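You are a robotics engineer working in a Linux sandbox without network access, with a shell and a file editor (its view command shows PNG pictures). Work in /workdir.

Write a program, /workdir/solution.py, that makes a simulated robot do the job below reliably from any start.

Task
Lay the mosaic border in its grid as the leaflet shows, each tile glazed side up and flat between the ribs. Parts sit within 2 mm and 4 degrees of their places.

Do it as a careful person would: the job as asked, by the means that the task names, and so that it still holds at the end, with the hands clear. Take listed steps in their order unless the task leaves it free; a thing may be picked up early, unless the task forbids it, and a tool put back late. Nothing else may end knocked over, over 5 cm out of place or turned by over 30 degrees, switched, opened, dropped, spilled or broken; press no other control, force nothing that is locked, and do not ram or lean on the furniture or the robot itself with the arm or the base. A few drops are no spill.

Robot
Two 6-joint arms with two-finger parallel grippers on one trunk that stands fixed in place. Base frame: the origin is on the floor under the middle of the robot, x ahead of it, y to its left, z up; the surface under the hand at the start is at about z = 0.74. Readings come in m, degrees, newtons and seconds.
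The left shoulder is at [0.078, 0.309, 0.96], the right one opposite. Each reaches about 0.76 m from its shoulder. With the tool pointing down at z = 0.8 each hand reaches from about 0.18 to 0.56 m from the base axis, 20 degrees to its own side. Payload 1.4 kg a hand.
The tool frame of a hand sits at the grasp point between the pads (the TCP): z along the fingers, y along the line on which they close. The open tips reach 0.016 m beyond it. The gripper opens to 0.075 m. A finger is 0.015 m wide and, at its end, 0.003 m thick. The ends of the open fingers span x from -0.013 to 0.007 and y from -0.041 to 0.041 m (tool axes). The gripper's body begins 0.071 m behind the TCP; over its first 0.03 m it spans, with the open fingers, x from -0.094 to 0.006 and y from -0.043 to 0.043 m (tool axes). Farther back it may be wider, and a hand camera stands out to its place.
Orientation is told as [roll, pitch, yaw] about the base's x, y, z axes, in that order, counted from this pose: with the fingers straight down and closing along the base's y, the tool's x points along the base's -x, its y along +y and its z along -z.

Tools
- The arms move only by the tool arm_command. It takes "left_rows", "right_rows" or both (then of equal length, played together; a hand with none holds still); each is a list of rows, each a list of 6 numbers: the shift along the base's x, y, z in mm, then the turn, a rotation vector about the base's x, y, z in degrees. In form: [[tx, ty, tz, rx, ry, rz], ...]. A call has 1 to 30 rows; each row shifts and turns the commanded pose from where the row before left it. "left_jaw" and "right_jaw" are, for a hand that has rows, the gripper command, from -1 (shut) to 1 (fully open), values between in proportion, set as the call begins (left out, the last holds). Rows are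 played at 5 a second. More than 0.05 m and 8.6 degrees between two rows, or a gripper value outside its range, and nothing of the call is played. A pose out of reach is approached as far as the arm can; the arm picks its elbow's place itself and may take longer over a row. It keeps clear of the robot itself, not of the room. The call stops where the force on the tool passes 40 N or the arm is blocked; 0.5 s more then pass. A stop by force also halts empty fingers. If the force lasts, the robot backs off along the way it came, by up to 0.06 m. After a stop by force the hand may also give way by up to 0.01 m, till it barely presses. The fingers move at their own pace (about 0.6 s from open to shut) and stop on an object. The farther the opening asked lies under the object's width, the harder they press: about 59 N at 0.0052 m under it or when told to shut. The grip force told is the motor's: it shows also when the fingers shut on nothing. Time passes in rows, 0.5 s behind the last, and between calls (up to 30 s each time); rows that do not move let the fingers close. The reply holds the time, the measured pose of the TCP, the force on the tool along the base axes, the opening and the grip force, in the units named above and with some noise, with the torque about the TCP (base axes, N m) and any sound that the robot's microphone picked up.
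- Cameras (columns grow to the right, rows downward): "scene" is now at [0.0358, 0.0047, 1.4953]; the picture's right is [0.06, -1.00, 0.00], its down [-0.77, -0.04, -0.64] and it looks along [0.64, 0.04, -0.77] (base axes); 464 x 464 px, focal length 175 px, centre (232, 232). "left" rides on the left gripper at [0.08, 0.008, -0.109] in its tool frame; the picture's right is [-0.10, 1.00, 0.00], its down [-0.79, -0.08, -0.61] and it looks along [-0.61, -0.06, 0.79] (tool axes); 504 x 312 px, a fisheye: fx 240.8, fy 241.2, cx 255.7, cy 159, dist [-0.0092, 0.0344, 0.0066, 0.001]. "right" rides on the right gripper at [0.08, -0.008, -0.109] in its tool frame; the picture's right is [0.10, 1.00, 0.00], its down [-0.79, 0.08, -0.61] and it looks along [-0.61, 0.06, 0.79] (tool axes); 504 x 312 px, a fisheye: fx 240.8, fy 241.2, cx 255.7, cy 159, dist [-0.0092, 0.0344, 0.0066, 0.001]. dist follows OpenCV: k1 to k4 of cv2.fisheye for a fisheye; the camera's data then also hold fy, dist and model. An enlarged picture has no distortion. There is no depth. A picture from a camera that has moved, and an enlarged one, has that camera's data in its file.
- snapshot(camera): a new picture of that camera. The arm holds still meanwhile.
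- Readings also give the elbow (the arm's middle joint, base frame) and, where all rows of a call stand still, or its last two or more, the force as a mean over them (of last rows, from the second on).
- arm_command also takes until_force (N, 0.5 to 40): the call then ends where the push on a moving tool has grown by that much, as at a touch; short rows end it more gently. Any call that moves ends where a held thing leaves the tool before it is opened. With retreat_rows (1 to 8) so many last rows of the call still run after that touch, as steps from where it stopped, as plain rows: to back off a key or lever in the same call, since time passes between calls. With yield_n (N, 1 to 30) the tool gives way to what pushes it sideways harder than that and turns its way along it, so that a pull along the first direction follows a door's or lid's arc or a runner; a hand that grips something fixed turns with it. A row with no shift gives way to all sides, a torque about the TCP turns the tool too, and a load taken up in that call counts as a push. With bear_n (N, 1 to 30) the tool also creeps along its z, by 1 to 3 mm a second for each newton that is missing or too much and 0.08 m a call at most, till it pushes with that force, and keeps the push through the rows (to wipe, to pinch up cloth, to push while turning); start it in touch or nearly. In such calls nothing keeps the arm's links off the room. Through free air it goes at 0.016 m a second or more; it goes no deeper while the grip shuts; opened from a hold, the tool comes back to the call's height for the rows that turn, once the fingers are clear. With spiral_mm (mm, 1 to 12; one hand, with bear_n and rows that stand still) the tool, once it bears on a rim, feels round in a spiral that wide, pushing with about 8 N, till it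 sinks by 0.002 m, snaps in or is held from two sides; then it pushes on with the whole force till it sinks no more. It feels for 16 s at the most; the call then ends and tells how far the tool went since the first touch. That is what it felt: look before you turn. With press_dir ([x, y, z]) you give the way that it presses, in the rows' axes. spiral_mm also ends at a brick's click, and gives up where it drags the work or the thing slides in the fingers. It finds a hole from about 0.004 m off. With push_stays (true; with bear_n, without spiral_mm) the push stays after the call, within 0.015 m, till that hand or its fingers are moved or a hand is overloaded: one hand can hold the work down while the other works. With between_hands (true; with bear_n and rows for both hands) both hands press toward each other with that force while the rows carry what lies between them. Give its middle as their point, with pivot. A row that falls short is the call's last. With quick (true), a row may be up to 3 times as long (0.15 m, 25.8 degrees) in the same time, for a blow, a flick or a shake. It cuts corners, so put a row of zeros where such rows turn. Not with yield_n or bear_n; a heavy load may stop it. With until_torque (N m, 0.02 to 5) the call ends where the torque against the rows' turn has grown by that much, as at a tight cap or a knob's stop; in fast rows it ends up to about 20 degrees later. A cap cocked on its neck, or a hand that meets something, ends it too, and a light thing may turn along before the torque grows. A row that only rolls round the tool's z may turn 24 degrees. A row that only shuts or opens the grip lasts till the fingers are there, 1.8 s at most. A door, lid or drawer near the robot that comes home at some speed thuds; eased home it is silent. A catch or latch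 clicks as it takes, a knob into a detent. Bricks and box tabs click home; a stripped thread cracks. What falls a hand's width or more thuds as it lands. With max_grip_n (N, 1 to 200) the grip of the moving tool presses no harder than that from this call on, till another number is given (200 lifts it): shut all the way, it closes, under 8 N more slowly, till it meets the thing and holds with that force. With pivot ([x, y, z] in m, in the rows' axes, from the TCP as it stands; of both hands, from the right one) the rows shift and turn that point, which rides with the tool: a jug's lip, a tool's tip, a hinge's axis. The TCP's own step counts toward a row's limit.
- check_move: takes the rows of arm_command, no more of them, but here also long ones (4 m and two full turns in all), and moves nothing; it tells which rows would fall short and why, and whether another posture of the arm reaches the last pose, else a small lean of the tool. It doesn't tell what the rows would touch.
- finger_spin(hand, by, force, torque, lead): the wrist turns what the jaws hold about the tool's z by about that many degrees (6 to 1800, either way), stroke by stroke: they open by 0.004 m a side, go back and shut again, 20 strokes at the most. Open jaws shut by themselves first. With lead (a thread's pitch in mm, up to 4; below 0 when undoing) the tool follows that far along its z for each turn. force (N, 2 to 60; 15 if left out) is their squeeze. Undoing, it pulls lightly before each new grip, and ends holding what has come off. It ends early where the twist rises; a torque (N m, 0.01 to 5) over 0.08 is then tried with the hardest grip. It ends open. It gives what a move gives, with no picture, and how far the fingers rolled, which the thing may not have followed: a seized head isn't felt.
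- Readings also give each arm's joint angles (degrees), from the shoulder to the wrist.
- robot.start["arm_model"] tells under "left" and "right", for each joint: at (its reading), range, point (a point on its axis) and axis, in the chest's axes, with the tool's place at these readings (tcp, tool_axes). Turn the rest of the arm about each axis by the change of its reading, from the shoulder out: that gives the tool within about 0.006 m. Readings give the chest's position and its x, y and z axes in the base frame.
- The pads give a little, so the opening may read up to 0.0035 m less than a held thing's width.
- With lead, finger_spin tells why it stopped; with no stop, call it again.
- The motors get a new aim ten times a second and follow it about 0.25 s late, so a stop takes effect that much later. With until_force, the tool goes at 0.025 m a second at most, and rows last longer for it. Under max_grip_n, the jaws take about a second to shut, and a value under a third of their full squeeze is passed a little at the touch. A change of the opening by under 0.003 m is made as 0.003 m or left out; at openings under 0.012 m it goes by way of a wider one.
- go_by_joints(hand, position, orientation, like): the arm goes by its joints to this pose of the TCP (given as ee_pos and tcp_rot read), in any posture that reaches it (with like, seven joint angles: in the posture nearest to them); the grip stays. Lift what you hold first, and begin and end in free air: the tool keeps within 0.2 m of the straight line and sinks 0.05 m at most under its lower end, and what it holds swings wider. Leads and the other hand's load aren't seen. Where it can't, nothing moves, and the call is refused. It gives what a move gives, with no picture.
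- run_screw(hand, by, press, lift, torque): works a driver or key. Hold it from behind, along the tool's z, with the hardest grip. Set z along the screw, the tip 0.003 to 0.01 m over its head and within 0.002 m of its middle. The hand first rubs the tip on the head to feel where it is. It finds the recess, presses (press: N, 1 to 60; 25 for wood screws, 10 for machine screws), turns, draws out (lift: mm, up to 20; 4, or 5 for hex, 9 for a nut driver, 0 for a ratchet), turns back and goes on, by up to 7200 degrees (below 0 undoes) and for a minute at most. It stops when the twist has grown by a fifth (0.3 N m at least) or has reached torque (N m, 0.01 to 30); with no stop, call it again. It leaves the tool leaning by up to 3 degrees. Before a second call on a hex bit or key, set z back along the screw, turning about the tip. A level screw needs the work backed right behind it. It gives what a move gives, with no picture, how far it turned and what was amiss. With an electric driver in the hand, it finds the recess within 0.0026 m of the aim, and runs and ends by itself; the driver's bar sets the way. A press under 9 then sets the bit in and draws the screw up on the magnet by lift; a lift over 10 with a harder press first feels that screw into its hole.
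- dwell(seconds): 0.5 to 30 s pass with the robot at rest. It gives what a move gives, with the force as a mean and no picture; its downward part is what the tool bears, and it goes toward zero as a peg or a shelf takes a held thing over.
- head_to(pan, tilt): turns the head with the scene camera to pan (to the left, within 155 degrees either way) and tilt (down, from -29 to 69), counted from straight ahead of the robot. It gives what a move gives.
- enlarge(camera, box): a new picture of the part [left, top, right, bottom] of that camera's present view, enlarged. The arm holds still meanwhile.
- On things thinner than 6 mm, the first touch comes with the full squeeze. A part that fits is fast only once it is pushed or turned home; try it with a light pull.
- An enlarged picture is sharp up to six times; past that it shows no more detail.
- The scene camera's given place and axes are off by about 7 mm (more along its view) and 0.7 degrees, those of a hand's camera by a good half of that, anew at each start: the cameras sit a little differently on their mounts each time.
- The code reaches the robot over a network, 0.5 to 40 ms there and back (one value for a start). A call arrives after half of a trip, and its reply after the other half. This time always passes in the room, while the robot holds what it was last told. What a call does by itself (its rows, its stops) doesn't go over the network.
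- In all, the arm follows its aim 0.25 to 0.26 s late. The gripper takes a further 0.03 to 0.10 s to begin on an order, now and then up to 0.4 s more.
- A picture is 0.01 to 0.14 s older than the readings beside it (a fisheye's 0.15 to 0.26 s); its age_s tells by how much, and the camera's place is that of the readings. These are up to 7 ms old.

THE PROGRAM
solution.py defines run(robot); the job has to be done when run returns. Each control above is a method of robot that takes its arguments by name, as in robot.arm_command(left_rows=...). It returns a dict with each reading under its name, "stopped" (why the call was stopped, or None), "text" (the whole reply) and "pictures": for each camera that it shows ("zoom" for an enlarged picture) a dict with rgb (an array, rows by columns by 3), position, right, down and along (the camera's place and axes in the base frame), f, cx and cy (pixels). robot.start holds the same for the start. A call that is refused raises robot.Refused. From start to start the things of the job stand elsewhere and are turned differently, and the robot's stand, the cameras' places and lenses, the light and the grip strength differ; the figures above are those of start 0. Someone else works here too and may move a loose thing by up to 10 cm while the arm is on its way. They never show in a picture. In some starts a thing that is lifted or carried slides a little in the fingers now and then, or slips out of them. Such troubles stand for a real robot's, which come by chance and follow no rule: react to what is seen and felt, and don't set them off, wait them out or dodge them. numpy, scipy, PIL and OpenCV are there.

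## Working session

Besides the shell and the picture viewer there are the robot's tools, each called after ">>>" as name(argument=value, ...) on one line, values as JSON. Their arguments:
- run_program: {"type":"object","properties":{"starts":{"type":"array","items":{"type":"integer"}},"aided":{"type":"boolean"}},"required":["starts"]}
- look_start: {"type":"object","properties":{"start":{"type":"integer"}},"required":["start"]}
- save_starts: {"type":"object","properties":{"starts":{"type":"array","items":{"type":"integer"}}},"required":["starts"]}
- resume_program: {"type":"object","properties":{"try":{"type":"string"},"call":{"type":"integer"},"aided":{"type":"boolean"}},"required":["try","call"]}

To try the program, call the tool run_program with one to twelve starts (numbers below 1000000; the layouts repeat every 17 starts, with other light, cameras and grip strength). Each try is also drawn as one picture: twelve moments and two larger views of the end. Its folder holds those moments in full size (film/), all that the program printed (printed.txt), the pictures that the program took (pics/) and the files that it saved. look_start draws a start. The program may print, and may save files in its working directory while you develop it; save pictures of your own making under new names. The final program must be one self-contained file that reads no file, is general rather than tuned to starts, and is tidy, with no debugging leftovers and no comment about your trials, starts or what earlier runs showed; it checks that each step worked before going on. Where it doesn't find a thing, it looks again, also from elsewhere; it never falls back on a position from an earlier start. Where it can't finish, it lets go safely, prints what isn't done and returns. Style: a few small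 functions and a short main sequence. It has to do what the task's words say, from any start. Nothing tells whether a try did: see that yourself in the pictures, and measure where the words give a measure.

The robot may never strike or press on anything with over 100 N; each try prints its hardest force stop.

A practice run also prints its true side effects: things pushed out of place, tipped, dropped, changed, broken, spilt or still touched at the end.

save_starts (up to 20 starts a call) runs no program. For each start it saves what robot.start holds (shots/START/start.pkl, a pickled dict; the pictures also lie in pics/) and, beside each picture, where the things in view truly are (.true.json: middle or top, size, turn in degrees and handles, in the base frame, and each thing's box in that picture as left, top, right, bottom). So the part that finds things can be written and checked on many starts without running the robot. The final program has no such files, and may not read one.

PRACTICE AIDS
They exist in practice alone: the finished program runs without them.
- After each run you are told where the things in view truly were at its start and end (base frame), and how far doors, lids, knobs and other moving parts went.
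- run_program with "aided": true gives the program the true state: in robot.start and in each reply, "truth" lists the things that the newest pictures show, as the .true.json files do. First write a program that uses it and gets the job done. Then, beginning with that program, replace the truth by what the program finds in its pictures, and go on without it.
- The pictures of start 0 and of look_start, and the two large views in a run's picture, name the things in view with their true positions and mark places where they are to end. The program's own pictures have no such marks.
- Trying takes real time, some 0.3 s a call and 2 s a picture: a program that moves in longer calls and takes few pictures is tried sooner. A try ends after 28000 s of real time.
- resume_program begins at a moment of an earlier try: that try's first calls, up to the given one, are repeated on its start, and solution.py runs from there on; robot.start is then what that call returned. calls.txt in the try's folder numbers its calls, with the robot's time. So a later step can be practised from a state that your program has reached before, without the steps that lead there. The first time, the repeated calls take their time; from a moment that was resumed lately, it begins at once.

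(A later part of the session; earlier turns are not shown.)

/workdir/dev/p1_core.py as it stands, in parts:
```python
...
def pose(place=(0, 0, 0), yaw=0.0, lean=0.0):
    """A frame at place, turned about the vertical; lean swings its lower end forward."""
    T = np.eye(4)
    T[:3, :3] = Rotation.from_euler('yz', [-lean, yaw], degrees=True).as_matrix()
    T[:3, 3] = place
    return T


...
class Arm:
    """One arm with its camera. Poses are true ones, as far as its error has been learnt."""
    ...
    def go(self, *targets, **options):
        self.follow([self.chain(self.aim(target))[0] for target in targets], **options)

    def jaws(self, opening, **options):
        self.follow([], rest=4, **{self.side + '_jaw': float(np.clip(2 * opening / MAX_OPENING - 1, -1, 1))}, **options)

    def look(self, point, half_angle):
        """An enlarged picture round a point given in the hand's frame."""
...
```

```bash
cd /workdir && ls -la . dev runs && cat dev/p1_core.py
```

```text
.:
total 52
drwxr-xr-x  7 agent agent  4096 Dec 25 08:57 .
drwxr-xr-x 22 root  root   4096 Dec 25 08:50 ..
drwxr-xr-x  2 agent agent  4096 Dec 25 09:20 dev
drwxr-xr-x  2 agent agent  4096 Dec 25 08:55 pics
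drwxr-xr-x 12 agent agent  4096 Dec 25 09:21 runs
drwxr-xr-x 19 agent agent  4096 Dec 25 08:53 shots
-rw-r--r--  1 agent agent 22558 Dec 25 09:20 solution.py
drwxr-xr-x  3 agent agent  4096 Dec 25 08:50 start0

dev:
total 7836
drwxr-xr-x 2 agent agent    4096 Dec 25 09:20 .
drwxr-xr-x 7 agent agent    4096 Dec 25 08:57 ..
-rw-r--r-- 1 agent agent     762 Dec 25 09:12 Ts7.pkl
-rw-r--r-- 1 agent agent    1382 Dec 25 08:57 base.py
-rw-r--r-- 1 agent agent     636 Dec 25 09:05 data.py
-rw-r--r-- 1 agent agent    1065 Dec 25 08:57 e1.py
-rw-r--r-- 1 agent agent     650 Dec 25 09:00 e2.py
-rw-r--r-- 1 agent agent    1575 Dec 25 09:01 e3.py
-rw-r--r-- 1 agent agent     603 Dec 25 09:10 e4.py
-rw-r--r-- 1 agent agent    1824 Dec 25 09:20 e5.py
-rw-r--r-- 1 agent agent    5121 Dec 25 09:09 gfit.py
-rw-r--r-- 1 agent agent 2018481 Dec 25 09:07 gridfits.pkl
-rw-r--r-- 1 agent agent 2313316 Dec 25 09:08 gridfits2.pkl
-rw-r--r-- 1 agent agent 2959049 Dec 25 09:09 gridfits3.pkl
-rw-r--r-- 1 agent agent  611697 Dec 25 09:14 gridfits4.pkl
-rw-r--r-- 1 agent agent    1550 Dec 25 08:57 kin.py
-rw-r--r-- 1 agent agent     772 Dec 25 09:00 logger.py
-rw-r--r-- 1 agent agent     641 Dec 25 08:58 mont.py
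-rw-r--r-- 1 agent agent   19962 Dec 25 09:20 p1_core.py
-rw-r--r-- 1 agent agent    1130 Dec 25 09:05 t1.py
-rw-r--r-- 1 agent agent     285 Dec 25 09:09 t2.py
-rw-r--r-- 1 agent agent    1854 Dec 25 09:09 t3.py
-rw-r--r-- 1 agent agent    1581 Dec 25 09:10 t4.py
-rw-r--r-- 1 agent agent    2726 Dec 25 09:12 t5.py
-rw-r--r-- 1 agent agent    4375 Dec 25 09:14 t6.py
-rw-r--r-- 1 agent agent    2297 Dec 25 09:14 t7.py

runs:
total 48
drwxr-xr-x 12 agent agent 4096 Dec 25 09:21 .
drwxr-xr-x  7 agent agent 4096 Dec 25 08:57 ..
drwxr-xr-x  3 agent agent 4096 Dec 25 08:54 002_start1
drwxr-xr-x  4 agent agent 4096 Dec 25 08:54 003_start0
drwxr-xr-x  4 agent agent 4096 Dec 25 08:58 004_start0
drwxr-xr-x  4 agent agent 4096 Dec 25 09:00 005_start1
drwxr-xr-x  4 agent agent 4096 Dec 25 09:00 005_start4
drwxr-xr-x  4 agent agent 4096 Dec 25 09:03 006_start0
drwxr-xr-x  4 agent agent 4096 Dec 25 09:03 006_start6
drwxr-xr-x  4 agent agent 4096 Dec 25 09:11 007_start0
drwxr-xr-x  4 agent agent 4096 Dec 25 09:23 008_start0
drwxr-xr-x  4 agent agent 4096 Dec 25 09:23 008_start6
"""Lay the mosaic border in its grid, as the leaflet shows.

Lengths are in mm, angles in degrees, and poses are 4 x 4 matrices. The hand
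cameras do the measuring: they learn each arm's error from the grid's ribs and
then guide every pick and every placement.
"""
import cv2
import numpy as np
from scipy.ndimage import map_coordinates
from scipy.spatial.transform import Rotation

inv = np.linalg.inv
UP = np.array([0.0, 0.0, 1.0])

# The kit. The grid's frame lies in the middle of its ribs, on the cells' floor.
PITCH = 51.0
RIB_SECTION = np.array([(-0.9, 0), (-0.9, 3.3), (-0.5, 4.6), (0.5, 4.6), (0.9, 3.3), (0.9, 0)])
RIB_HEIGHT = 4.6
PLATE_MIDDLE, PLATE_SIZE = (-3.4, 0, -5), np.array([129.6, 332, 10])
ROWS = {PITCH / 2: (2, 1, 2, 1, 2, 1, 2, 1), -PITCH / 2: (2, 2, 1, 2, 1, 2, 2)}  # widths in half pitches
SIZES = {'narrow': np.array([48, 22.5, 10]), 'square': np.array([48, 48, 10])}
BEVEL = 0.5
MAT_Z, TABLE_Z = -10.0, -18.0


# ---------------------------------------------------------------- geometry

def pose(place=(0, 0, 0), yaw=0.0, lean=0.0):
    """A frame at place, turned about the vertical; lean swings its lower end forward."""
    T = np.eye(4)
    T[:3, :3] = Rotation.from_euler('yz', [-lean, yaw], degrees=True).as_matrix()
    T[:3, 3] = place
    return T


def twist(x):
    """The pose (or poses) given by a shift and a rotation vector."""
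    x = np.asarray(x, float)
    T = np.zeros(x.shape[:-1] + (4, 4))
    T[..., :3, :3] = Rotation.from_rotvec(x[..., 3:], degrees=True).as_matrix()
    T[..., :3, 3], T[..., 3, 3] = x[..., :3], 1
    return T


def untwist(T):
    return np.r_[T[:3, 3], Rotation.from_matrix(T[:3, :3]).as_rotvec(degrees=True)]


def gap(A, B):
    """The shift and turn from A to B, along the outer axes."""
    return np.r_[B[:3, 3] - A[:3, 3], Rotation.from_matrix(B[:3, :3] @ A[:3, :3].T).as_rotvec(degrees=True)]


def moved(T, x):
    """T after a shift and a turn about its own origin, along the outer axes."""
    M = twist(np.r_[x, np.zeros(6 - len(x))])
    M[:3, :3], M[:3, 3] = M[:3, :3] @ T[:3, :3], M[:3, 3] + T[:3, 3]
    return M


def apply(T, points):
    return np.asarray(points) @ T[..., :3, :3].swapaxes(-1, -2) + (T[..., None, :3, 3] if T.ndim > 2 else T[:3, 3])


def heading(T):
    return np.degrees(np.arctan2(-T[0, 1], T[1, 1]))


def unit(v):
    return v / (np.linalg.norm(v, axis=-1, keepdims=True) + 1e-12)


def corners(size):
    return np.array([(x, y, z) for x in (-.5, .5) for y in (-.5, .5) for z in (-.5, .5)]) * size


def hidden_by(box, size, eye, points):
    """Which points a box hides from the eye."""
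    eye, points = apply(inv(box), eye), apply(inv(box), points)
    ray = points - eye + 1e-9
    a, b = (-size / 2 - eye) / ray, (size / 2 - eye) / ray
    enter, leave = np.minimum(a, b).max(1), np.maximum(a, b).min(1)
    return (enter < leave) & (enter < 1) & (leave > 0)


def grid_cells():
    """Each cell's shape and the pose of a tile seated in it, in the leaflet's order."""
    cells = []
    for x, widths in ROWS.items():
        for width, end in zip(widths, np.cumsum(widths)):
            y = (6 - end + width / 2) * PITCH / 2
            cells.append(('narrow' if width == 1 else 'square', pose((x, y, 5))))
    return cells


CELLS = grid_cells()


# ---------------------------------------------------------------- edge models
# An edge model gives, for an eye in the thing's frame, rows of: a point on a
# visible edge (3), the edge's direction (3), the way to its brighter side if
# that is known (3), and a weight.

def edge_rows(points, along, bright=(0, 0, 0), weight=1.0):
    count = len(points)
    return np.c_[points, np.broadcast_to(along, (count, 3)), np.broadcast_to(bright, (count, 3)),
                 np.broadcast_to(weight, count)]


def box_edges(size, eye, step=3.0):
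    """The visible edges of a box with rounded edges."""
    rows, axes = [], np.eye(3)
    for k in range(3):
        i, j = (k + 1) % 3, (k + 2) % 3
        run = np.linspace(-1, 1, max(2, int(size[k] / step)))[:, None] * (size[k] / 2 - 2.5) * axes[k]
        for a in (-axes[i], axes[i]):
            for b in (-axes[j], axes[j]):
                sees_a, sees_b = eye @ a > size[i] / 2, eye @ b > size[j] / 2
                core = (a + b) * (size / 2 - BEVEL)
                if sees_a and sees_b:
                    rows.append(edge_rows(core + BEVEL * unit(a + b) + run, axes[k], weight=0.4))
                elif sees_a or sees_b:
                    out = unit(np.cross(axes[k], eye - core))
                    rows.append(edge_rows(core + BEVEL * out * np.sign(out @ (a + b)) + run, axes[k]))
    return np.concatenate(rows)


def rib_lines(step=3.0):
    """Points along the foot of all ribs, away from their crossings, and the ribs' directions."""
    crossings = {x: (6 - np.r_[0, np.cumsum(widths)]) * PITCH / 2 for x, widths in ROWS.items()}
    lines = [(x + dx, y, 0, 1, 0, 0) for x, ys in crossings.items() for y in ys for dx in np.arange(-18, 21, step)]
    for x in (-PITCH, 0, PITCH):
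        near = np.concatenate([ys for row, ys in crossings.items() if abs(row - x) < PITCH])
        lines += [(x, y, 0, 0, 1, 0) for y in np.arange(-150, 151, step) if abs(near - y).min() > 4]
    return np.array(lines)[:, :3], np.array(lines)[:, 3:]


RIB_POINTS, RIB_WAYS = rib_lines()


def grid_edges(eye):
    """The outlines of the light ribs, and that of the dark plate."""
    across = np.cross(RIB_WAYS, UP)
    section = RIB_POINTS[:, None] + across[:, None] * RIB_SECTION[:, :1] + UP * RIB_SECTION[:, 1:]
    slope = ((section - eye) * across[:, None]).sum(2) / (eye[2] - section[..., 2])
    rows = []
    for outermost, inward in ((slope.argmin(1), across), (slope.argmax(1), -across)):
        points = section[np.arange(len(section)), outermost]
        crisp = (points[:, 2] > 0) | (abs(slope[:, 0]) < 0.3)
        rows.append(edge_rows(points, RIB_WAYS, inward)[crisp])
    plate = box_edges(PLATE_SIZE, eye - PLATE_MIDDLE, step=5)
    plate = plate[(plate[:, 9] == 1) & (plate[:, 5] == 0)]
    outward = plate[:, :3] * (1 - plate[:, 3:6]) * (1, 1, 0)
    rows.append(edge_rows(plate[:, :3] + PLATE_MIDDLE, plate[:, 3:6], unit(outward), 0.3))
    return np.concatenate(rows)


# ---------------------------------------------------------------- pictures

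class View:
    """An enlarged (pinhole) picture. Poses given to its methods are in the hand's frame."""

    def __init__(self, picture, mount, fingers):
        self.rgb = picture['rgb'].astype(np.float32)
        self.tone = np.sqrt(cv2.GaussianBlur(self.rgb, (0, 0), 0.8) + 8)
        self.f, self.centre = picture['f'], np.array([picture['cx'], picture['cy']]) - 0.5
        self.eye, self.to_camera = mount[:3, 3], inv(mount)
        self.free = np.zeros(self.rgb.shape[:2], np.uint8)
        self.free[4:-4, 4:-4] = 1
        for hull in fingers:
            cv2.fillConvexPoly(self.free, cv2.convexHull(self.pixels(np.eye(4), hull).round().astype(np.int32)), 0)

    def pixels(self, T, points):
        seen = apply(self.to_camera @ T, points)
        return seen[..., :2] / np.maximum(seen[..., 2:], 5) * self.f + self.centre

    @staticmethod
    def at(image, pixels):
        """The image's values at pixels given in an array of any shape; zero outside of it."""
        where = [pixels[..., 1], pixels[..., 0]]
        if image.ndim == 2:
            return map_coordinates(image, where, order=1)
        return np.stack([map_coordinates(image[..., c], where, order=1) for c in range(image.shape[2])], -1)

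    def edges(self, T, model, screens=()):
        """The model's edges that show at T, with their pixels and normals there."""
        rows = model(apply(inv(T), self.eye))
        shown = self.at(self.free, self.pixels(T, rows[:, :3])) > 0
        for box, size in screens:
            shown &= ~hidden_by(box, size, self.eye, apply(T, rows[:, :3]))
        rows = rows[shown]
        spot = self.pixels(T, rows[:, :3])
        normal = unit(self.pixels(T, rows[:, :3] + rows[:, 3:6]) - spot)[:, ::-1] * (-1, 1)
        flip = ((self.pixels(T, rows[:, :3] + rows[:, 6:9]) - spot) * normal).sum(1) < 0
        return rows, spot, np.where(flip[:, None], -normal, normal)

    def scale(self, T, points):
        """Pixels per mm at these points."""
        return self.f / max(30, np.median(apply(self.to_camera @ T, points)[:, 2]))

    def edge_energy(self, blur):
        """Per pixel, the direction of edges (as a tensor) with their strength levelled, blurred."""
        dx, dy = (cv2.Sobel(self.tone, cv2.CV_32F, *order) / 8 for order in ((1, 0), (0, 1)))
        xx, xy, yy = (cv2.GaussianBlur(v.sum(2), (0, 0), 1) for v in (dx * dx, dx * dy, dy * dy))
        tensor = np.dstack([xx - yy, 2 * xy]) * (self.free / (xx + yy + 0.02))[..., None]
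        return cv2.GaussianBlur(tensor, (0, 0), max(blur, 0.5))

    def search(self, T, model, spread, screens=(), count=1500):
        """The pose near T, within spread (its own axes), whose edges best follow the picture's."""
        rng = np.random.default_rng(0)
        rows, _, _ = self.edges(T, model, screens)
        if len(rows) < 12:
            return T
        rows = rows[::1 + len(rows) // 150]
        spread, scale = np.asarray(spread, float), self.scale(T, rows[:, :3])
        tries = rng.normal(size=(count, 6)) * spread
        for blur in np.geomspace(max(spread[:2].max() / 3, 0.8), 0.4, 5):
            poses = T @ twist(tries)
            spot = self.pixels(poses, rows[:, :3])
            way = unit(self.pixels(poses, rows[:, :3] + rows[:, 3:6]) - spot)
            energy = self.at(self.edge_energy(blur * scale), spot)
            follows = energy[..., 0] * (way[..., 1] ** 2 - way[..., 0] ** 2) - energy[..., 1] * 2 * way.prod(-1)
            score = follows @ rows[:, 9]
            score = score / max(score.max(), 1e-6) - 0.004 * ((tries / spread) ** 2).sum(1)
            best = tries[np.argsort(-score)[:count // 40]]
            tries = best[rng.integers(len(best), size=count)] + rng.normal(size=(count, 6)) * spread * blur / spread[:2].max()
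            tries[:len(best)] = best
        return T @ twist(best[0])

    def find_edges(self, rows, spot, normal, reach):
        """How far along its normal each edge lies, within reach pixels, and how clear it is."""
        steps = np.arange(-reach - 1, reach + 1.1, 0.5)
        sideways = normal[:, None, None, ::-1] * (-1, 1) * np.array([-3, -1.5, 0, 1.5, 3])[:, None]
        probes = spot[:, None, None] + normal[:, None, None] * steps[:, None, None] + sideways
        profile = self.at(self.tone, probes).mean(2)
        rise, steps = profile[:, 4:] - profile[:, :-4], steps[2:-2]
        strength = np.where(rows[:, 6:9].any(1)[:, None], rise[..., 2] * 1.7, np.linalg.norm(rise, axis=2))
        strength = strength * (self.at(self.free, probes[:, 2:-2, 2]) > 0)
        i, k = np.arange(len(rows)), (strength * np.exp(-0.7 * (steps / reach) ** 2)).argmax(1)
        k = np.clip(k, 1, len(steps) - 2)
        before, top, after = strength[i, k - 1], strength[i, k], strength[i, k + 1]
        offset = steps[k] + 0.25 * np.clip((before - after) / np.minimum(before - 2 * top + after, -1e-6), -1, 1)
        return offset, np.clip(top / 0.25 - 0.5, 0, 1) * (top >= np.maximum(before, after))

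    def fit(self, T, model, prior, spread, screens=(), reaches=(2, 1.2, 0.8, 0.5)):
        """Refine T on the edges, held toward prior by spread. Returns it, the share of edges met, and its covariance."""
        stiffness, share = np.diag(np.asarray(spread, float) ** -2), 0.0
        information = stiffness
        for reach in reaches:
            rows, spot, normal = self.edges(T, model, screens)
            if len(rows) < 12:
                return T, 0.0, inv(stiffness)
            reach = max(2, round(reach * self.scale(T, rows[:, :3])))
            offset, clarity = self.find_edges(rows, spot, normal, reach)
            found = spot + normal * offset[:, None]
            for soft in (0.6 * reach, 0.4 * reach, 0.3 * reach):
                nudged = T @ twist(np.r_[np.zeros((1, 6)), np.eye(6) * 0.01])
                miss = ((self.pixels(nudged, rows[:, :3]) - found) * normal).sum(2)
                slope, miss = (miss[1:] - miss[0]) * 100, miss[0]
                weight = rows[:, 9] * clarity / (1 + (miss / max(soft, 0.8)) ** 2) ** 2
                information = (slope * weight) @ slope.T + stiffness
                T = T @ twist(-np.linalg.solve(information, slope @ (weight * miss) + stiffness @ untwist(inv(prior) @ T)))
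            share = np.average(clarity * (abs(miss) < 1.3), weights=rows[:, 9])
        return T, share, inv(information)


# ---------------------------------------------------------------- arms

# The hand's frame lies between the fingertips, at their corner on the camera's
# side. With the fingers straight down at no yaw, its axes are the base's.
HAND_IN_TOOL = twist((7, 0, 16, 0, 180, 0))
FINGER = np.array([(-0.5, -0.6, -0.5), (11, -0.6, -0.5), (-0.5, 3.5, -0.5), (11, 3.5, -0.5), (-0.5, 11, 25),
                   (38, -0.6, 25), (-0.5, -0.6, 25)])
KNUCKLE = np.array([(-0.5, -0.6, 25), (-0.5, 11, 25), (38, -0.6, 25), (-2, 38, 62), (-2, -0.6, 62), (100, -0.6, 62),
                    (100, 38, 62)])
BODY = corners(np.array([104, 150, 30])) + (50, 0, 78)
MAX_OPENING = 75.0
# What may be amiss with an arm: its joints' zeros, their give under load, the hand's seat and the base's place.
ERROR_SPREAD = np.r_[4, 1, 1, 3, 3, 3, [0.15] * 6, [0.7] * 3, [0.4] * 3, [20] * 3]
PLAY = np.array([1.0, 1.0, 1.0, 0.2, 0.2, 0.2])


class Arm:
    """One arm with its camera. Poses are true ones, as far as its error has been learnt."""

    def __init__(self, robot, side):
        self.robot, self.side, self.sign = robot, side, 1 if side == 'left' else -1
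        model, self.camera = robot.start['arm_model'][side], robot.start['pictures'][side]
        self.used = [i for i, axis in enumerate(model['axis']) if any(axis)]
        self.zero, self.limits, axes, points = (np.array(model[key])[self.used] for key in ('at', 'range', 'axis', 'point'))
        self.note(robot.start)
        self.axes, self.rest = unit(axes), self.read
        self.points = (points - model['tcp'] + robot.start[side + '_ee_pos']) * 1000
        self.command = self.read
        seen_from = np.eye(4)
        seen_from[:3, :3] = Rotation.from_matrix(np.c_[self.camera['right'], self.camera['down'], self.camera['along']]).as_matrix()
        seen_from[:3, 3] = np.multiply(self.camera['position'], 1000)
        self.mount = inv(self.read) @ seen_from
        self.error, self.doubt = np.zeros(len(ERROR_SPREAD)), np.diag(ERROR_SPREAD ** 2)

    def note(self, reply):
        tool = pose(np.multiply(reply[self.side + '_ee_pos'], 1000))
        tool[:3, :3] = Rotation.from_euler('xyz', reply[self.side + '_tcp_rot'], degrees=True).as_matrix() * (-1, 1, -1)
        self.read = tool @ HAND_IN_TOOL
        self.angles = np.array(reply[self.side + '_joint angles'])[self.used]
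        self.opening = reply[self.side + '_gripper_width'] * 1000
        self.stopped = reply['stopped']

    def chain(self, angles):
        """The hand's pose as the motors reckon it at these angles, and its Jacobian."""
        turns = twist(np.c_[np.zeros((6, 3)), self.axes * (angles - self.zero)[:, None]])
        T, axes, points = np.eye(4), [], []
        for turn, axis, point in zip(turns, self.axes, self.points):
            axes.append(T[:3, :3] @ axis)
            points.append(apply(T, point))
            turn[:3, 3] = point - turn[:3, :3] @ point
            T = T @ turn
        T = T @ self.rest
        return T, np.c_[np.radians(np.cross(axes, T[:3, 3] - points)), axes].T

    def true_chain(self, angles, error=None):
        error = self.error if error is None else error
        jacobian = self.chain(angles)[1]
        T = self.chain(angles + error[:6] + error[6:12] * jacobian[2])[0]
        return pose(error[18:]) @ T @ twist(error[12:18]), jacobian

    def solve(self, target, chain=None, start=(0, 45, 80, 45, 90, 0)):
        """The joint angles for a pose, or None if it is out of reach."""
        angles = np.array(start, float)
        for _ in range(25):
            T, jacobian = (chain or self.true_chain)(angles)
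            miss = gap(T, target)
            if abs(miss).max() < 0.01:
                return angles
            step = np.linalg.solve(jacobian.T @ jacobian + 1e-4 * np.eye(6), jacobian.T @ miss)
            angles = np.clip(angles + step / max(1, abs(step).max() / 25), *self.limits.T)
        return None

    def reaches(self, target):
        """Whether the pose is reached with the elbow still bent and all joints off their stops."""
        angles = self.solve(target)
        return angles is not None and angles[2] > 30 and (abs(angles[:, None] - self.limits) > 6).all()

    def where(self, error=None):
        angles = self.solve(self.read, self.chain, self.angles)
        return self.true_chain(self.angles if angles is None else angles, error)[0]

    def outlook(self):
        """How the hand's true pose depends on the error, and the covariance that results."""
        here = self.where()
        slope = np.array([gap(here, self.where(self.error + 0.01 * e)) for e in np.eye(len(self.error))]).T * 100
        return slope, slope @ self.doubt @ slope.T + np.diag(PLAY ** 2)

    def learn(self, seen):
        """Improve the error from a true pose of the hand."""
        before = self.error
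        for _ in range(2):
            slope, covariance = self.outlook()
            gain = self.doubt @ slope.T @ inv(covariance)
            self.error = before + gain @ (gap(self.where(), seen) + slope @ (self.error - before))
        self.doubt = self.doubt - gain @ slope @ self.doubt

    def follow(self, path, speed=30, turn=6, rest=1, **options):
        """Command the hand through poses as the motors reckon them; speed and turn are per row."""
        rows, tool = [], inv(HAND_IN_TOOL)
        for point in path:
            step = gap(self.command @ tool, point @ tool)
            count = int(max(np.linalg.norm(step[:3]) / speed, np.linalg.norm(step[3:]) / turn)) + 1
            rows += [(step / count).tolist()] * count
            self.command = point
        rows += [[0.0] * 6] * rest
        for i in range(0, len(rows), 30):
            self.note(self.robot.arm_command(**{self.side + '_rows': rows[i:i + 30]}, **options))
            if self.stopped:
                break
        if self.stopped or np.linalg.norm(gap(self.command, self.read)[:3]) > 12:
            self.command = self.read
            raise Trouble(f'the {self.side} arm was held up ({self.stopped or "it fell short"})')

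    def aim(self, target):
        angles = self.solve(target)
        if angles is None:
            raise Trouble(f'a pose is out of the {self.side} arm\'s reach')
        return angles

    def go(self, *targets, **options):
        self.follow([self.chain(self.aim(target))[0] for target in targets], **options)

    def jaws(self, opening, **options):
        self.follow([], rest=4, **{self.side + '_jaw': float(np.clip(2 * opening / MAX_OPENING - 1, -1, 1))}, **options)

    def look(self, point, half_angle):
        """An enlarged picture round a point given in the hand's frame."""
        x, y, z = apply(inv(self.mount), point)
        off_axis = np.hypot(x, y) + 1e-9
        middle = self.camera['f'] * np.arctan2(off_axis, z) * np.array([x, y]) / off_axis + (self.camera['cx'], self.camera['cy'])
        half = self.camera['f'] * np.radians(half_angle)
        middle = np.clip(middle, half, np.array(self.camera['rgb'].shape[1::-1]) - half)
        reply = self.robot.enlarge(camera=self.side, box=np.r_[middle - half, middle + half].tolist())
        fingers = [(hull + (0, self.opening / 2, 0)) * (1, side, 1) for hull in (FINGER, KNUCKLE) for side in (-1, 1)]
        return View(reply['pictures']['zoom'], self.mount, fingers + [BODY])


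class Trouble(Exception):
    """A step did not work."""
```

```bash
cd /workdir && cat dev/e5.py dev/logger.py dev/data.py dev/mont.py
```

```text
def settle(arm,target,lift,back,speed,rest):
    low,high=arm.aim(target),arm.aim(moved(target,(0,0,lift)))
    way=np.where(abs(low-high)>0.05,np.sign(low-high),1)
    arm.follow([arm.chain(q)[0] for q in (high-way*back,high-way*back,high,low)],speed=speed,rest=rest)
def run(robot):
    np.set_printoptions(precision=2,suppress=True,linewidth=200)
    g=[t for t in robot.start['truth'] if 'grid' in t['name']][0]['centre']
    G=pose((g[0]*1000+3.4,g[1]*1000,759))
    arms=[Arm(robot,s) for s in('left','right')]
    rng=np.random.default_rng(0)
    def see(a,spread,search=True):
        H=a.where();T=inv(H)@G
        v=a.look(apply(T,apply(inv(G),H[:3,3])*[0,.6,0]) if H[2,3]>850 else (-10,0,0),27)
        T1=v.search(T,grid_edges,spread) if search else T
        T2,share,cov=v.fit(T1,grid_edges,T,spread)
        return G@inv(T2),share
    for a,o in(arms,arms[::-1]):
        o.go(pose((260,o.sign*430,950)))
        for p,yaw,lean,sp in(((400,100,960),0,12,14),((440,130,870),-20,10,5),((440,20,830),10,30,4),((470,120,810),0,15,3)):
            a.go(pose((p[0],G[1,3]+a.sign*p[1],p[2]),yaw*a.sign,lean),rest=2)
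            H,share=see(a,[sp,sp,sp/2,sp/5,sp/5,sp/5]);print(a.side,gap(a.where(),H),share);a.learn(H)
        print(a.error)
        T0=pose((480,G[1,3]+a.sign*70,785),0,18)
        for lift,back,speed,rest in(((10,.8,6,2),(10,.8,3,2),(10,.8,12,2),(5,.6,2,1)) if a.sign>0 else ((10,.8,6,2),(5,.6,2,1))):
            E=[];F=[]
            for k in range(7):
                T=moved(T0,rng.uniform(-1,1,6)*[1.5,1.5,1.5,.5,.5,.5])
                settle(a,T,lift,back,speed,rest)
                H,share=see(a,[2,2,2,.5,.5,.5],False)
                E.append(gap(T,H));F.append(gap(T,a.where()))
            print(lift,back,speed,rest,round(share,2),'true',np.mean(E,0),np.std(E,0),'read',np.std(F,0))
import pickle as _pk
class Logged:
    def __init__(s,robot):
        s._r=robot; s.start=robot.start; s.Refused=robot.Refused; s.log=[('start',{},s._strip(robot.start))]
    def _strip(s,r):
        o={k:v for k,v in r.items() if k!='pictures'}
        o['pictures']={c:{k:v for k,v in p.items() if k!='rgb'} for c,p in r.get('pictures',{}).items()}
        return o
    def __getattr__(s,n):
        f=getattr(s._r,n)
        def g(**k):
            try: r=f(**k)
            except s.Refused as e:
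                s.log.append((n,k,{'refused':str(e)})); raise
            s.log.append((n,k,s._strip(r))); return r
        return g
    def save(s): _pk.dump(s.log,open('log.pkl','wb'))
_run=run
def run(robot):
    L=Logged(robot)
    try: _run(L)
    finally: L.save()
import pickle,glob,json,numpy as np,cv2
from PIL import Image
def load(run):
    log=pickle.load(open(f'/workdir/runs/{run}/log.pkl','rb'))
    zf=sorted(glob.glob(f'/workdir/runs/{run}/pics/*_zoom.png'),key=lambda f:int(f.split('/')[-1].split('_')[0]))
    out=[];last=log[0][2];k=0
    for i,(n,kw,r) in enumerate(log):
        if 'left_ee_pos' in r: last=r
        if n=='enlarge' and 'pictures' in r:
            p=dict(r['pictures']['zoom']); p['file']=zf[k]; k+=1
            out.append(dict(pic=p,side=kw['camera'],read=last,call=i,reply=r))
    return log,out
def rgb(p): return np.asarray(Image.open(p['file']).convert('RGB'))
import sys,glob
from PIL import Image,ImageDraw
def mont(files,out,cols=2,scale=1.0):
    ims=[Image.open(f).convert('RGB') for f in files]
    w=int(max(i.width for i in ims)*scale);h=int(max(i.height for i in ims)*scale)
    im=Image.new('RGB',(w*cols,h*((len(ims)+cols-1)//cols)))
    for k,(i,f) in enumerate(zip(ims,files)):
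        i=i.resize((int(i.width*scale),int(i.height*scale)),Image.LANCZOS)
        ImageDraw.Draw(i).text((3,3),f.split('/')[-1],fill=(255,255,0))
        im.paste(i,(k%cols*w,k//cols*h))
    im.save(out)
if __name__=='__main__':
    mont(sys.argv[3:],'/workdir/pics/m.png',int(sys.argv[1]),float(sys.argv[2]))
```

View /workdir/start0/pics/000_scene.png

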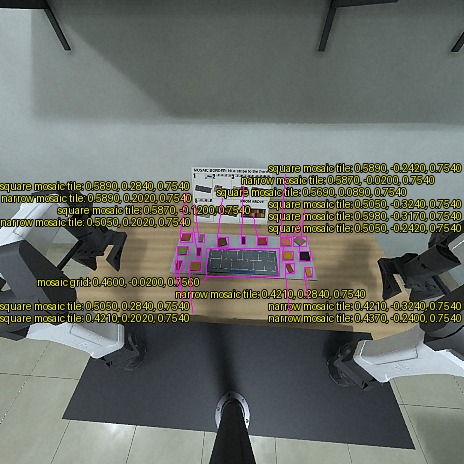

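```bash
cd /workdir && ls runs/008_start0 runs/008_start0/pics | head -80; ls runs/005_start1/pics; python3 dev/mont.py 3 0.8 $(ls runs/008_start0/pics/*_zoom.png | head -6)
```

```text
runs/008_start0:
calls.txt
film
film.png
log.pkl
pics
printed.txt
solution.py

runs/008_start0/pics:
000_left.json
000_left.png
000_right.json
000_right.png
000_scene.json
000_scene.png
003_zoom.json
003_zoom.png
006_zoom.json
006_zoom.png
008_zoom.json
008_zoom.png
010_zoom.json
010_zoom.png
013_zoom.json
013_zoom.png
015_zoom.json
015_zoom.png
018_zoom.json
018_zoom.png
020_zoom.json
020_zoom.png
023_zoom.json
023_zoom.png
025_zoom.json
025_zoom.png
028_zoom.json
028_zoom.png
030_zoom.json
030_zoom.png
033_zoom.json
033_zoom.png
035_zoom.json
035_zoom.png
038_zoom.json
038_zoom.png
040_zoom.json
040_zoom.png
043_zoom.json
043_zoom.png
045_zoom.json
045_zoom.png
048_zoom.json
048_zoom.png
050_zoom.json
050_zoom.png
052_zoom.json
052_zoom.png
055_zoom.json
055_zoom.png
057_zoom.json
057_zoom.png
059_zoom.json
059_zoom.png
062_zoom.json
062_zoom.png
064_zoom.json
064_zoom.png
067_zoom.json
067_zoom.png
069_zoom.json
069_zoom.png
072_zoom.json
072_zoom.png
074_zoom.json
074_zoom.png
077_zoom.json
077_zoom.png
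079_zoom.json
079_zoom.png
000_left.json
000_left.png
000_right.json
000_right.png
000_scene.json
000_scene.png
004_left.json
004_left.png
005_zoom.json
005_zoom.png
006_zoom.json
006_zoom.png
007_zoom.json
007_zoom.png
008_right.json
008_right.png
009_zoom.json
009_zoom.png
010_zoom.json
010_zoom.png
011_zoom.json
011_zoom.png
015_left.json
015_left.png
016_zoom.json
016_zoom.png
```

View /workdir/pics/m.png

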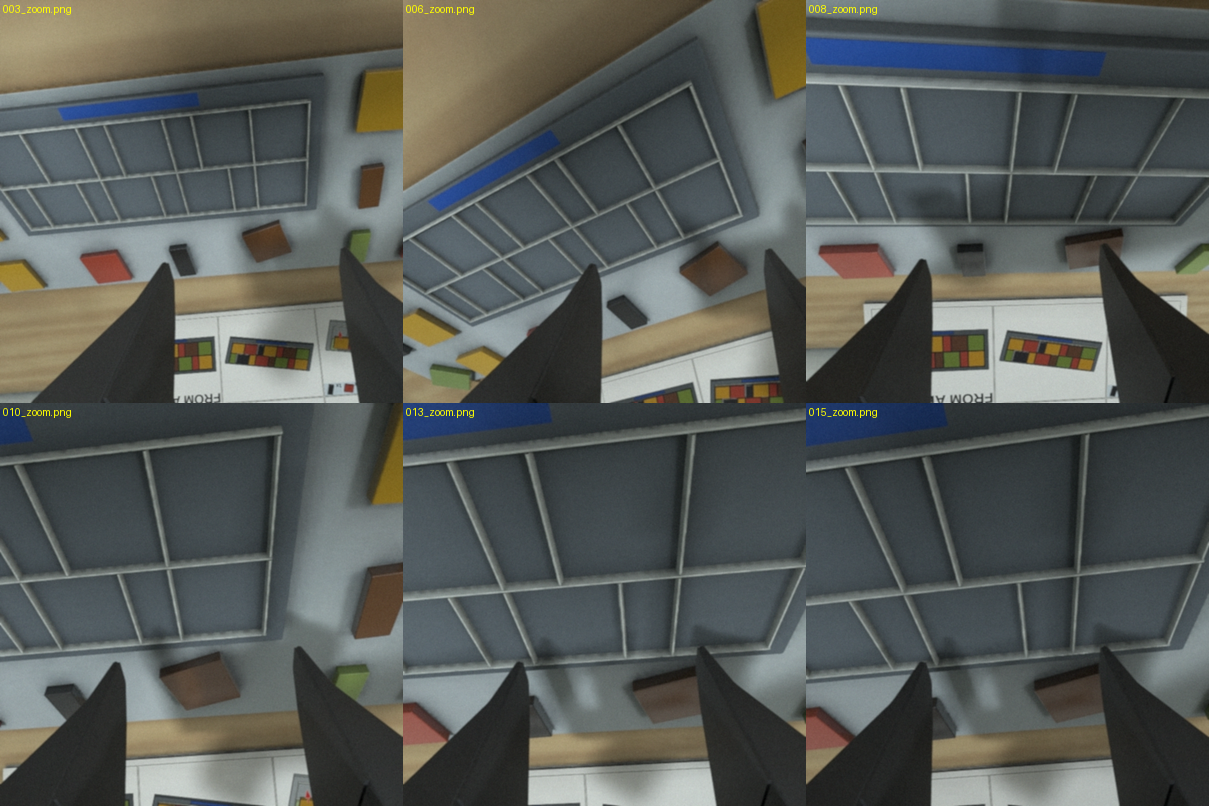

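```bash
cd /workdir && cat > dev/e6.py <<'EOF'
def run(robot):
    np.set_printoptions(precision=2,suppress=True,linewidth=200)
    arms=[Arm(robot,s) for s in('left','right')]
    for a in arms:
        a.go(pose((260,a.sign*380,850)),rest=2)
        for w in (75,45,15):
            a.jaws(w)
            a.look((0,0,12),22)
            print(a.side,a.opening)
        a.jaws(75)
        a.look((0,38,3),8);a.look((0,-38,3),8)
EOF
cat dev/p1_core.py dev/e6.py dev/logger.py > solution.py; python3 dev/mont.py 6 0.45 shots/*/pics/000_scene.png 2>/dev/null || ls shots/0 shots/0/pics
```

```text
(no output)
```

>>> run_program(starts=[0,6], aided=true)

```text
start 0: the program ran to its end; ended at 17 s after 20 calls; force stops 0; side effects: none; picture: runs/009_start0/film.png
truly, at the start (base frame, m): mosaic grid middle [0.46, -0.02, 0.756], turned -90.0 degrees; square mosaic tile middle [0.505, -0.242, 0.754], turned -89.0 degrees; narrow mosaic tile middle [0.421, 0.284, 0.754], turned -92.0 degrees; square mosaic tile middle [0.598, -0.317, 0.754], turned -50.0 degrees; narrow mosaic tile middle [0.505, 0.202, 0.754], turned -86.0 degrees; square mosaic tile middle [0.587, -0.12, 0.754], turned -87.0 degrees; narrow mosaic tile middle [0.421, -0.324, 0.754], turned -87.0 degrees; square mosaic tile middle [0.505, -0.324, 0.754], turned -91.0 degrees; narrow mosaic tile middle [0.589, 0.202, 0.754], turned -90.0 degrees; square mosaic tile middle [0.505, 0.284, 0.754], turned -89.0 degrees; square mosaic tile middle [0.569, 0.089, 0.754], turned 17.0 degrees; narrow mosaic tile middle [0.437, -0.24, 0.754], turned -75.0 degrees; square mosaic tile middle [0.421, 0.202, 0.754], turned -92.0 degrees; narrow mosaic tile middle [0.587, -0.02, 0.754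], turned -87.0 degrees; square mosaic tile middle [0.589, 0.284, 0.754], turned -93.0 degrees; square mosaic tile middle [0.589, -0.242, 0.754], turned -89.0 degrees
truly, at the end (base frame, m): mosaic grid middle [0.46, -0.02, 0.756], turned -90.0 degrees; square mosaic tile middle [0.505, -0.242, 0.754], turned -89.0 degrees; narrow mosaic tile middle [0.421, 0.284, 0.754], turned -92.0 degrees; square mosaic tile middle [0.598, -0.317, 0.754], turned -50.0 degrees; narrow mosaic tile middle [0.505, 0.202, 0.754], turned -86.0 degrees; square mosaic tile middle [0.587, -0.12, 0.754], turned -87.0 degrees; narrow mosaic tile middle [0.421, -0.324, 0.754], turned -87.0 degrees; square mosaic tile middle [0.505, -0.324, 0.754], turned -91.0 degrees; narrow mosaic tile middle [0.589, 0.202, 0.754], turned -90.0 degrees; square mosaic tile middle [0.505, 0.284, 0.754], turned -89.0 degrees; square mosaic tile middle [0.569, 0.089, 0.754], turned 17.0 degrees; narrow mosaic tile middle [0.437, -0.24, 0.754], turned -75.0 degrees; square mosaic tile middle [0.421, 0.202, 0.754], turned -92.0 degrees; narrow mosaic tile middle [0.587, -0.02, 0.754], turned -87.0 degrees; square mosaic tile middle [0.589, 0.284, 0.754], turned -93.0 degrees; square mosaic tile middle [0.589, -0.242, 0.754], turned -89.0 degrees
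left 75.0
left 45.0
left 15.0
right 75.0
right 45.0
right 15.0

start 6: the program ran to its end; ended at 17 s after 20 calls; force stops 0; side effects: none; picture: runs/009_start6/film.png
truly, at the start (base frame, m): mosaic grid middle [0.46, 0.03, 0.756], turned -90.0 degrees; square mosaic tile middle [0.505, -0.192, 0.754], turned -89.0 degrees; narrow mosaic tile middle [0.421, 0.334, 0.754], turned -92.0 degrees; square mosaic tile middle [0.589, -0.274, 0.754], turned -91.0 degrees; narrow mosaic tile middle [0.496, 0.235, 0.754], turned -169.0 degrees; square mosaic tile middle [0.587, -0.07, 0.754], turned -87.0 degrees; narrow mosaic tile middle [0.421, -0.274, 0.754], turned -87.0 degrees; square mosaic tile middle [0.505, -0.274, 0.754], turned -91.0 degrees; narrow mosaic tile middle [0.589, 0.252, 0.754], turned -90.0 degrees; square mosaic tile middle [0.493, 0.351, 0.754], turned 109.0 degrees; square mosaic tile middle [0.574, 0.131, 0.754], turned 0.0 degrees; narrow mosaic tile middle [0.41, -0.202, 0.754], turned 6.0 degrees; square mosaic tile middle [0.421, 0.252, 0.754], turned -92.0 degrees; narrow mosaic tile middle [0.587, 0.03, 0.754], turned -87.0 degrees; square mosaic tile middle [0.589, 0.334, 0.754], turned -93.0 degrees; square mosaic tile middle [0.589, -0.192, 0.754], turned -89.0 degrees
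truly, at the end (base frame, m): mosaic grid middle [0.46, 0.03, 0.756], turned -90.0 degrees; square mosaic tile middle [0.505, -0.192, 0.754], turned -89.0 degrees; narrow mosaic tile middle [0.421, 0.334, 0.754], turned -92.0 degrees; square mosaic tile middle [0.589, -0.274, 0.754], turned -91.0 degrees; narrow mosaic tile middle [0.496, 0.235, 0.754], turned -169.0 degrees; square mosaic tile middle [0.587, -0.07, 0.754], turned -87.0 degrees; narrow mosaic tile middle [0.421, -0.274, 0.754], turned -87.0 degrees; square mosaic tile middle [0.505, -0.274, 0.754], turned -91.0 degrees; narrow mosaic tile middle [0.589, 0.252, 0.754], turned -90.0 degrees; square mosaic tile middle [0.493, 0.351, 0.754], turned 109.0 degrees; square mosaic tile middle [0.574, 0.131, 0.754], turned 0.0 degrees; narrow mosaic tile middle [0.41, -0.202, 0.754], turned 6.0 degrees; square mosaic tile middle [0.421, 0.252, 0.754], turned -92.0 degrees; narrow mosaic tile middle [0.587, 0.03, 0.754], turned -87.0 degrees; square mosaic tile middle [0.589, 0.334, 0.754], turned -93.0 degrees; square mosaic tile middle [0.589, -0.192, 0.754], turned -89.0 degrees
left 75.0
left 45.0
left 15.0
right 75.0
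right 45.0
right 15.0
```

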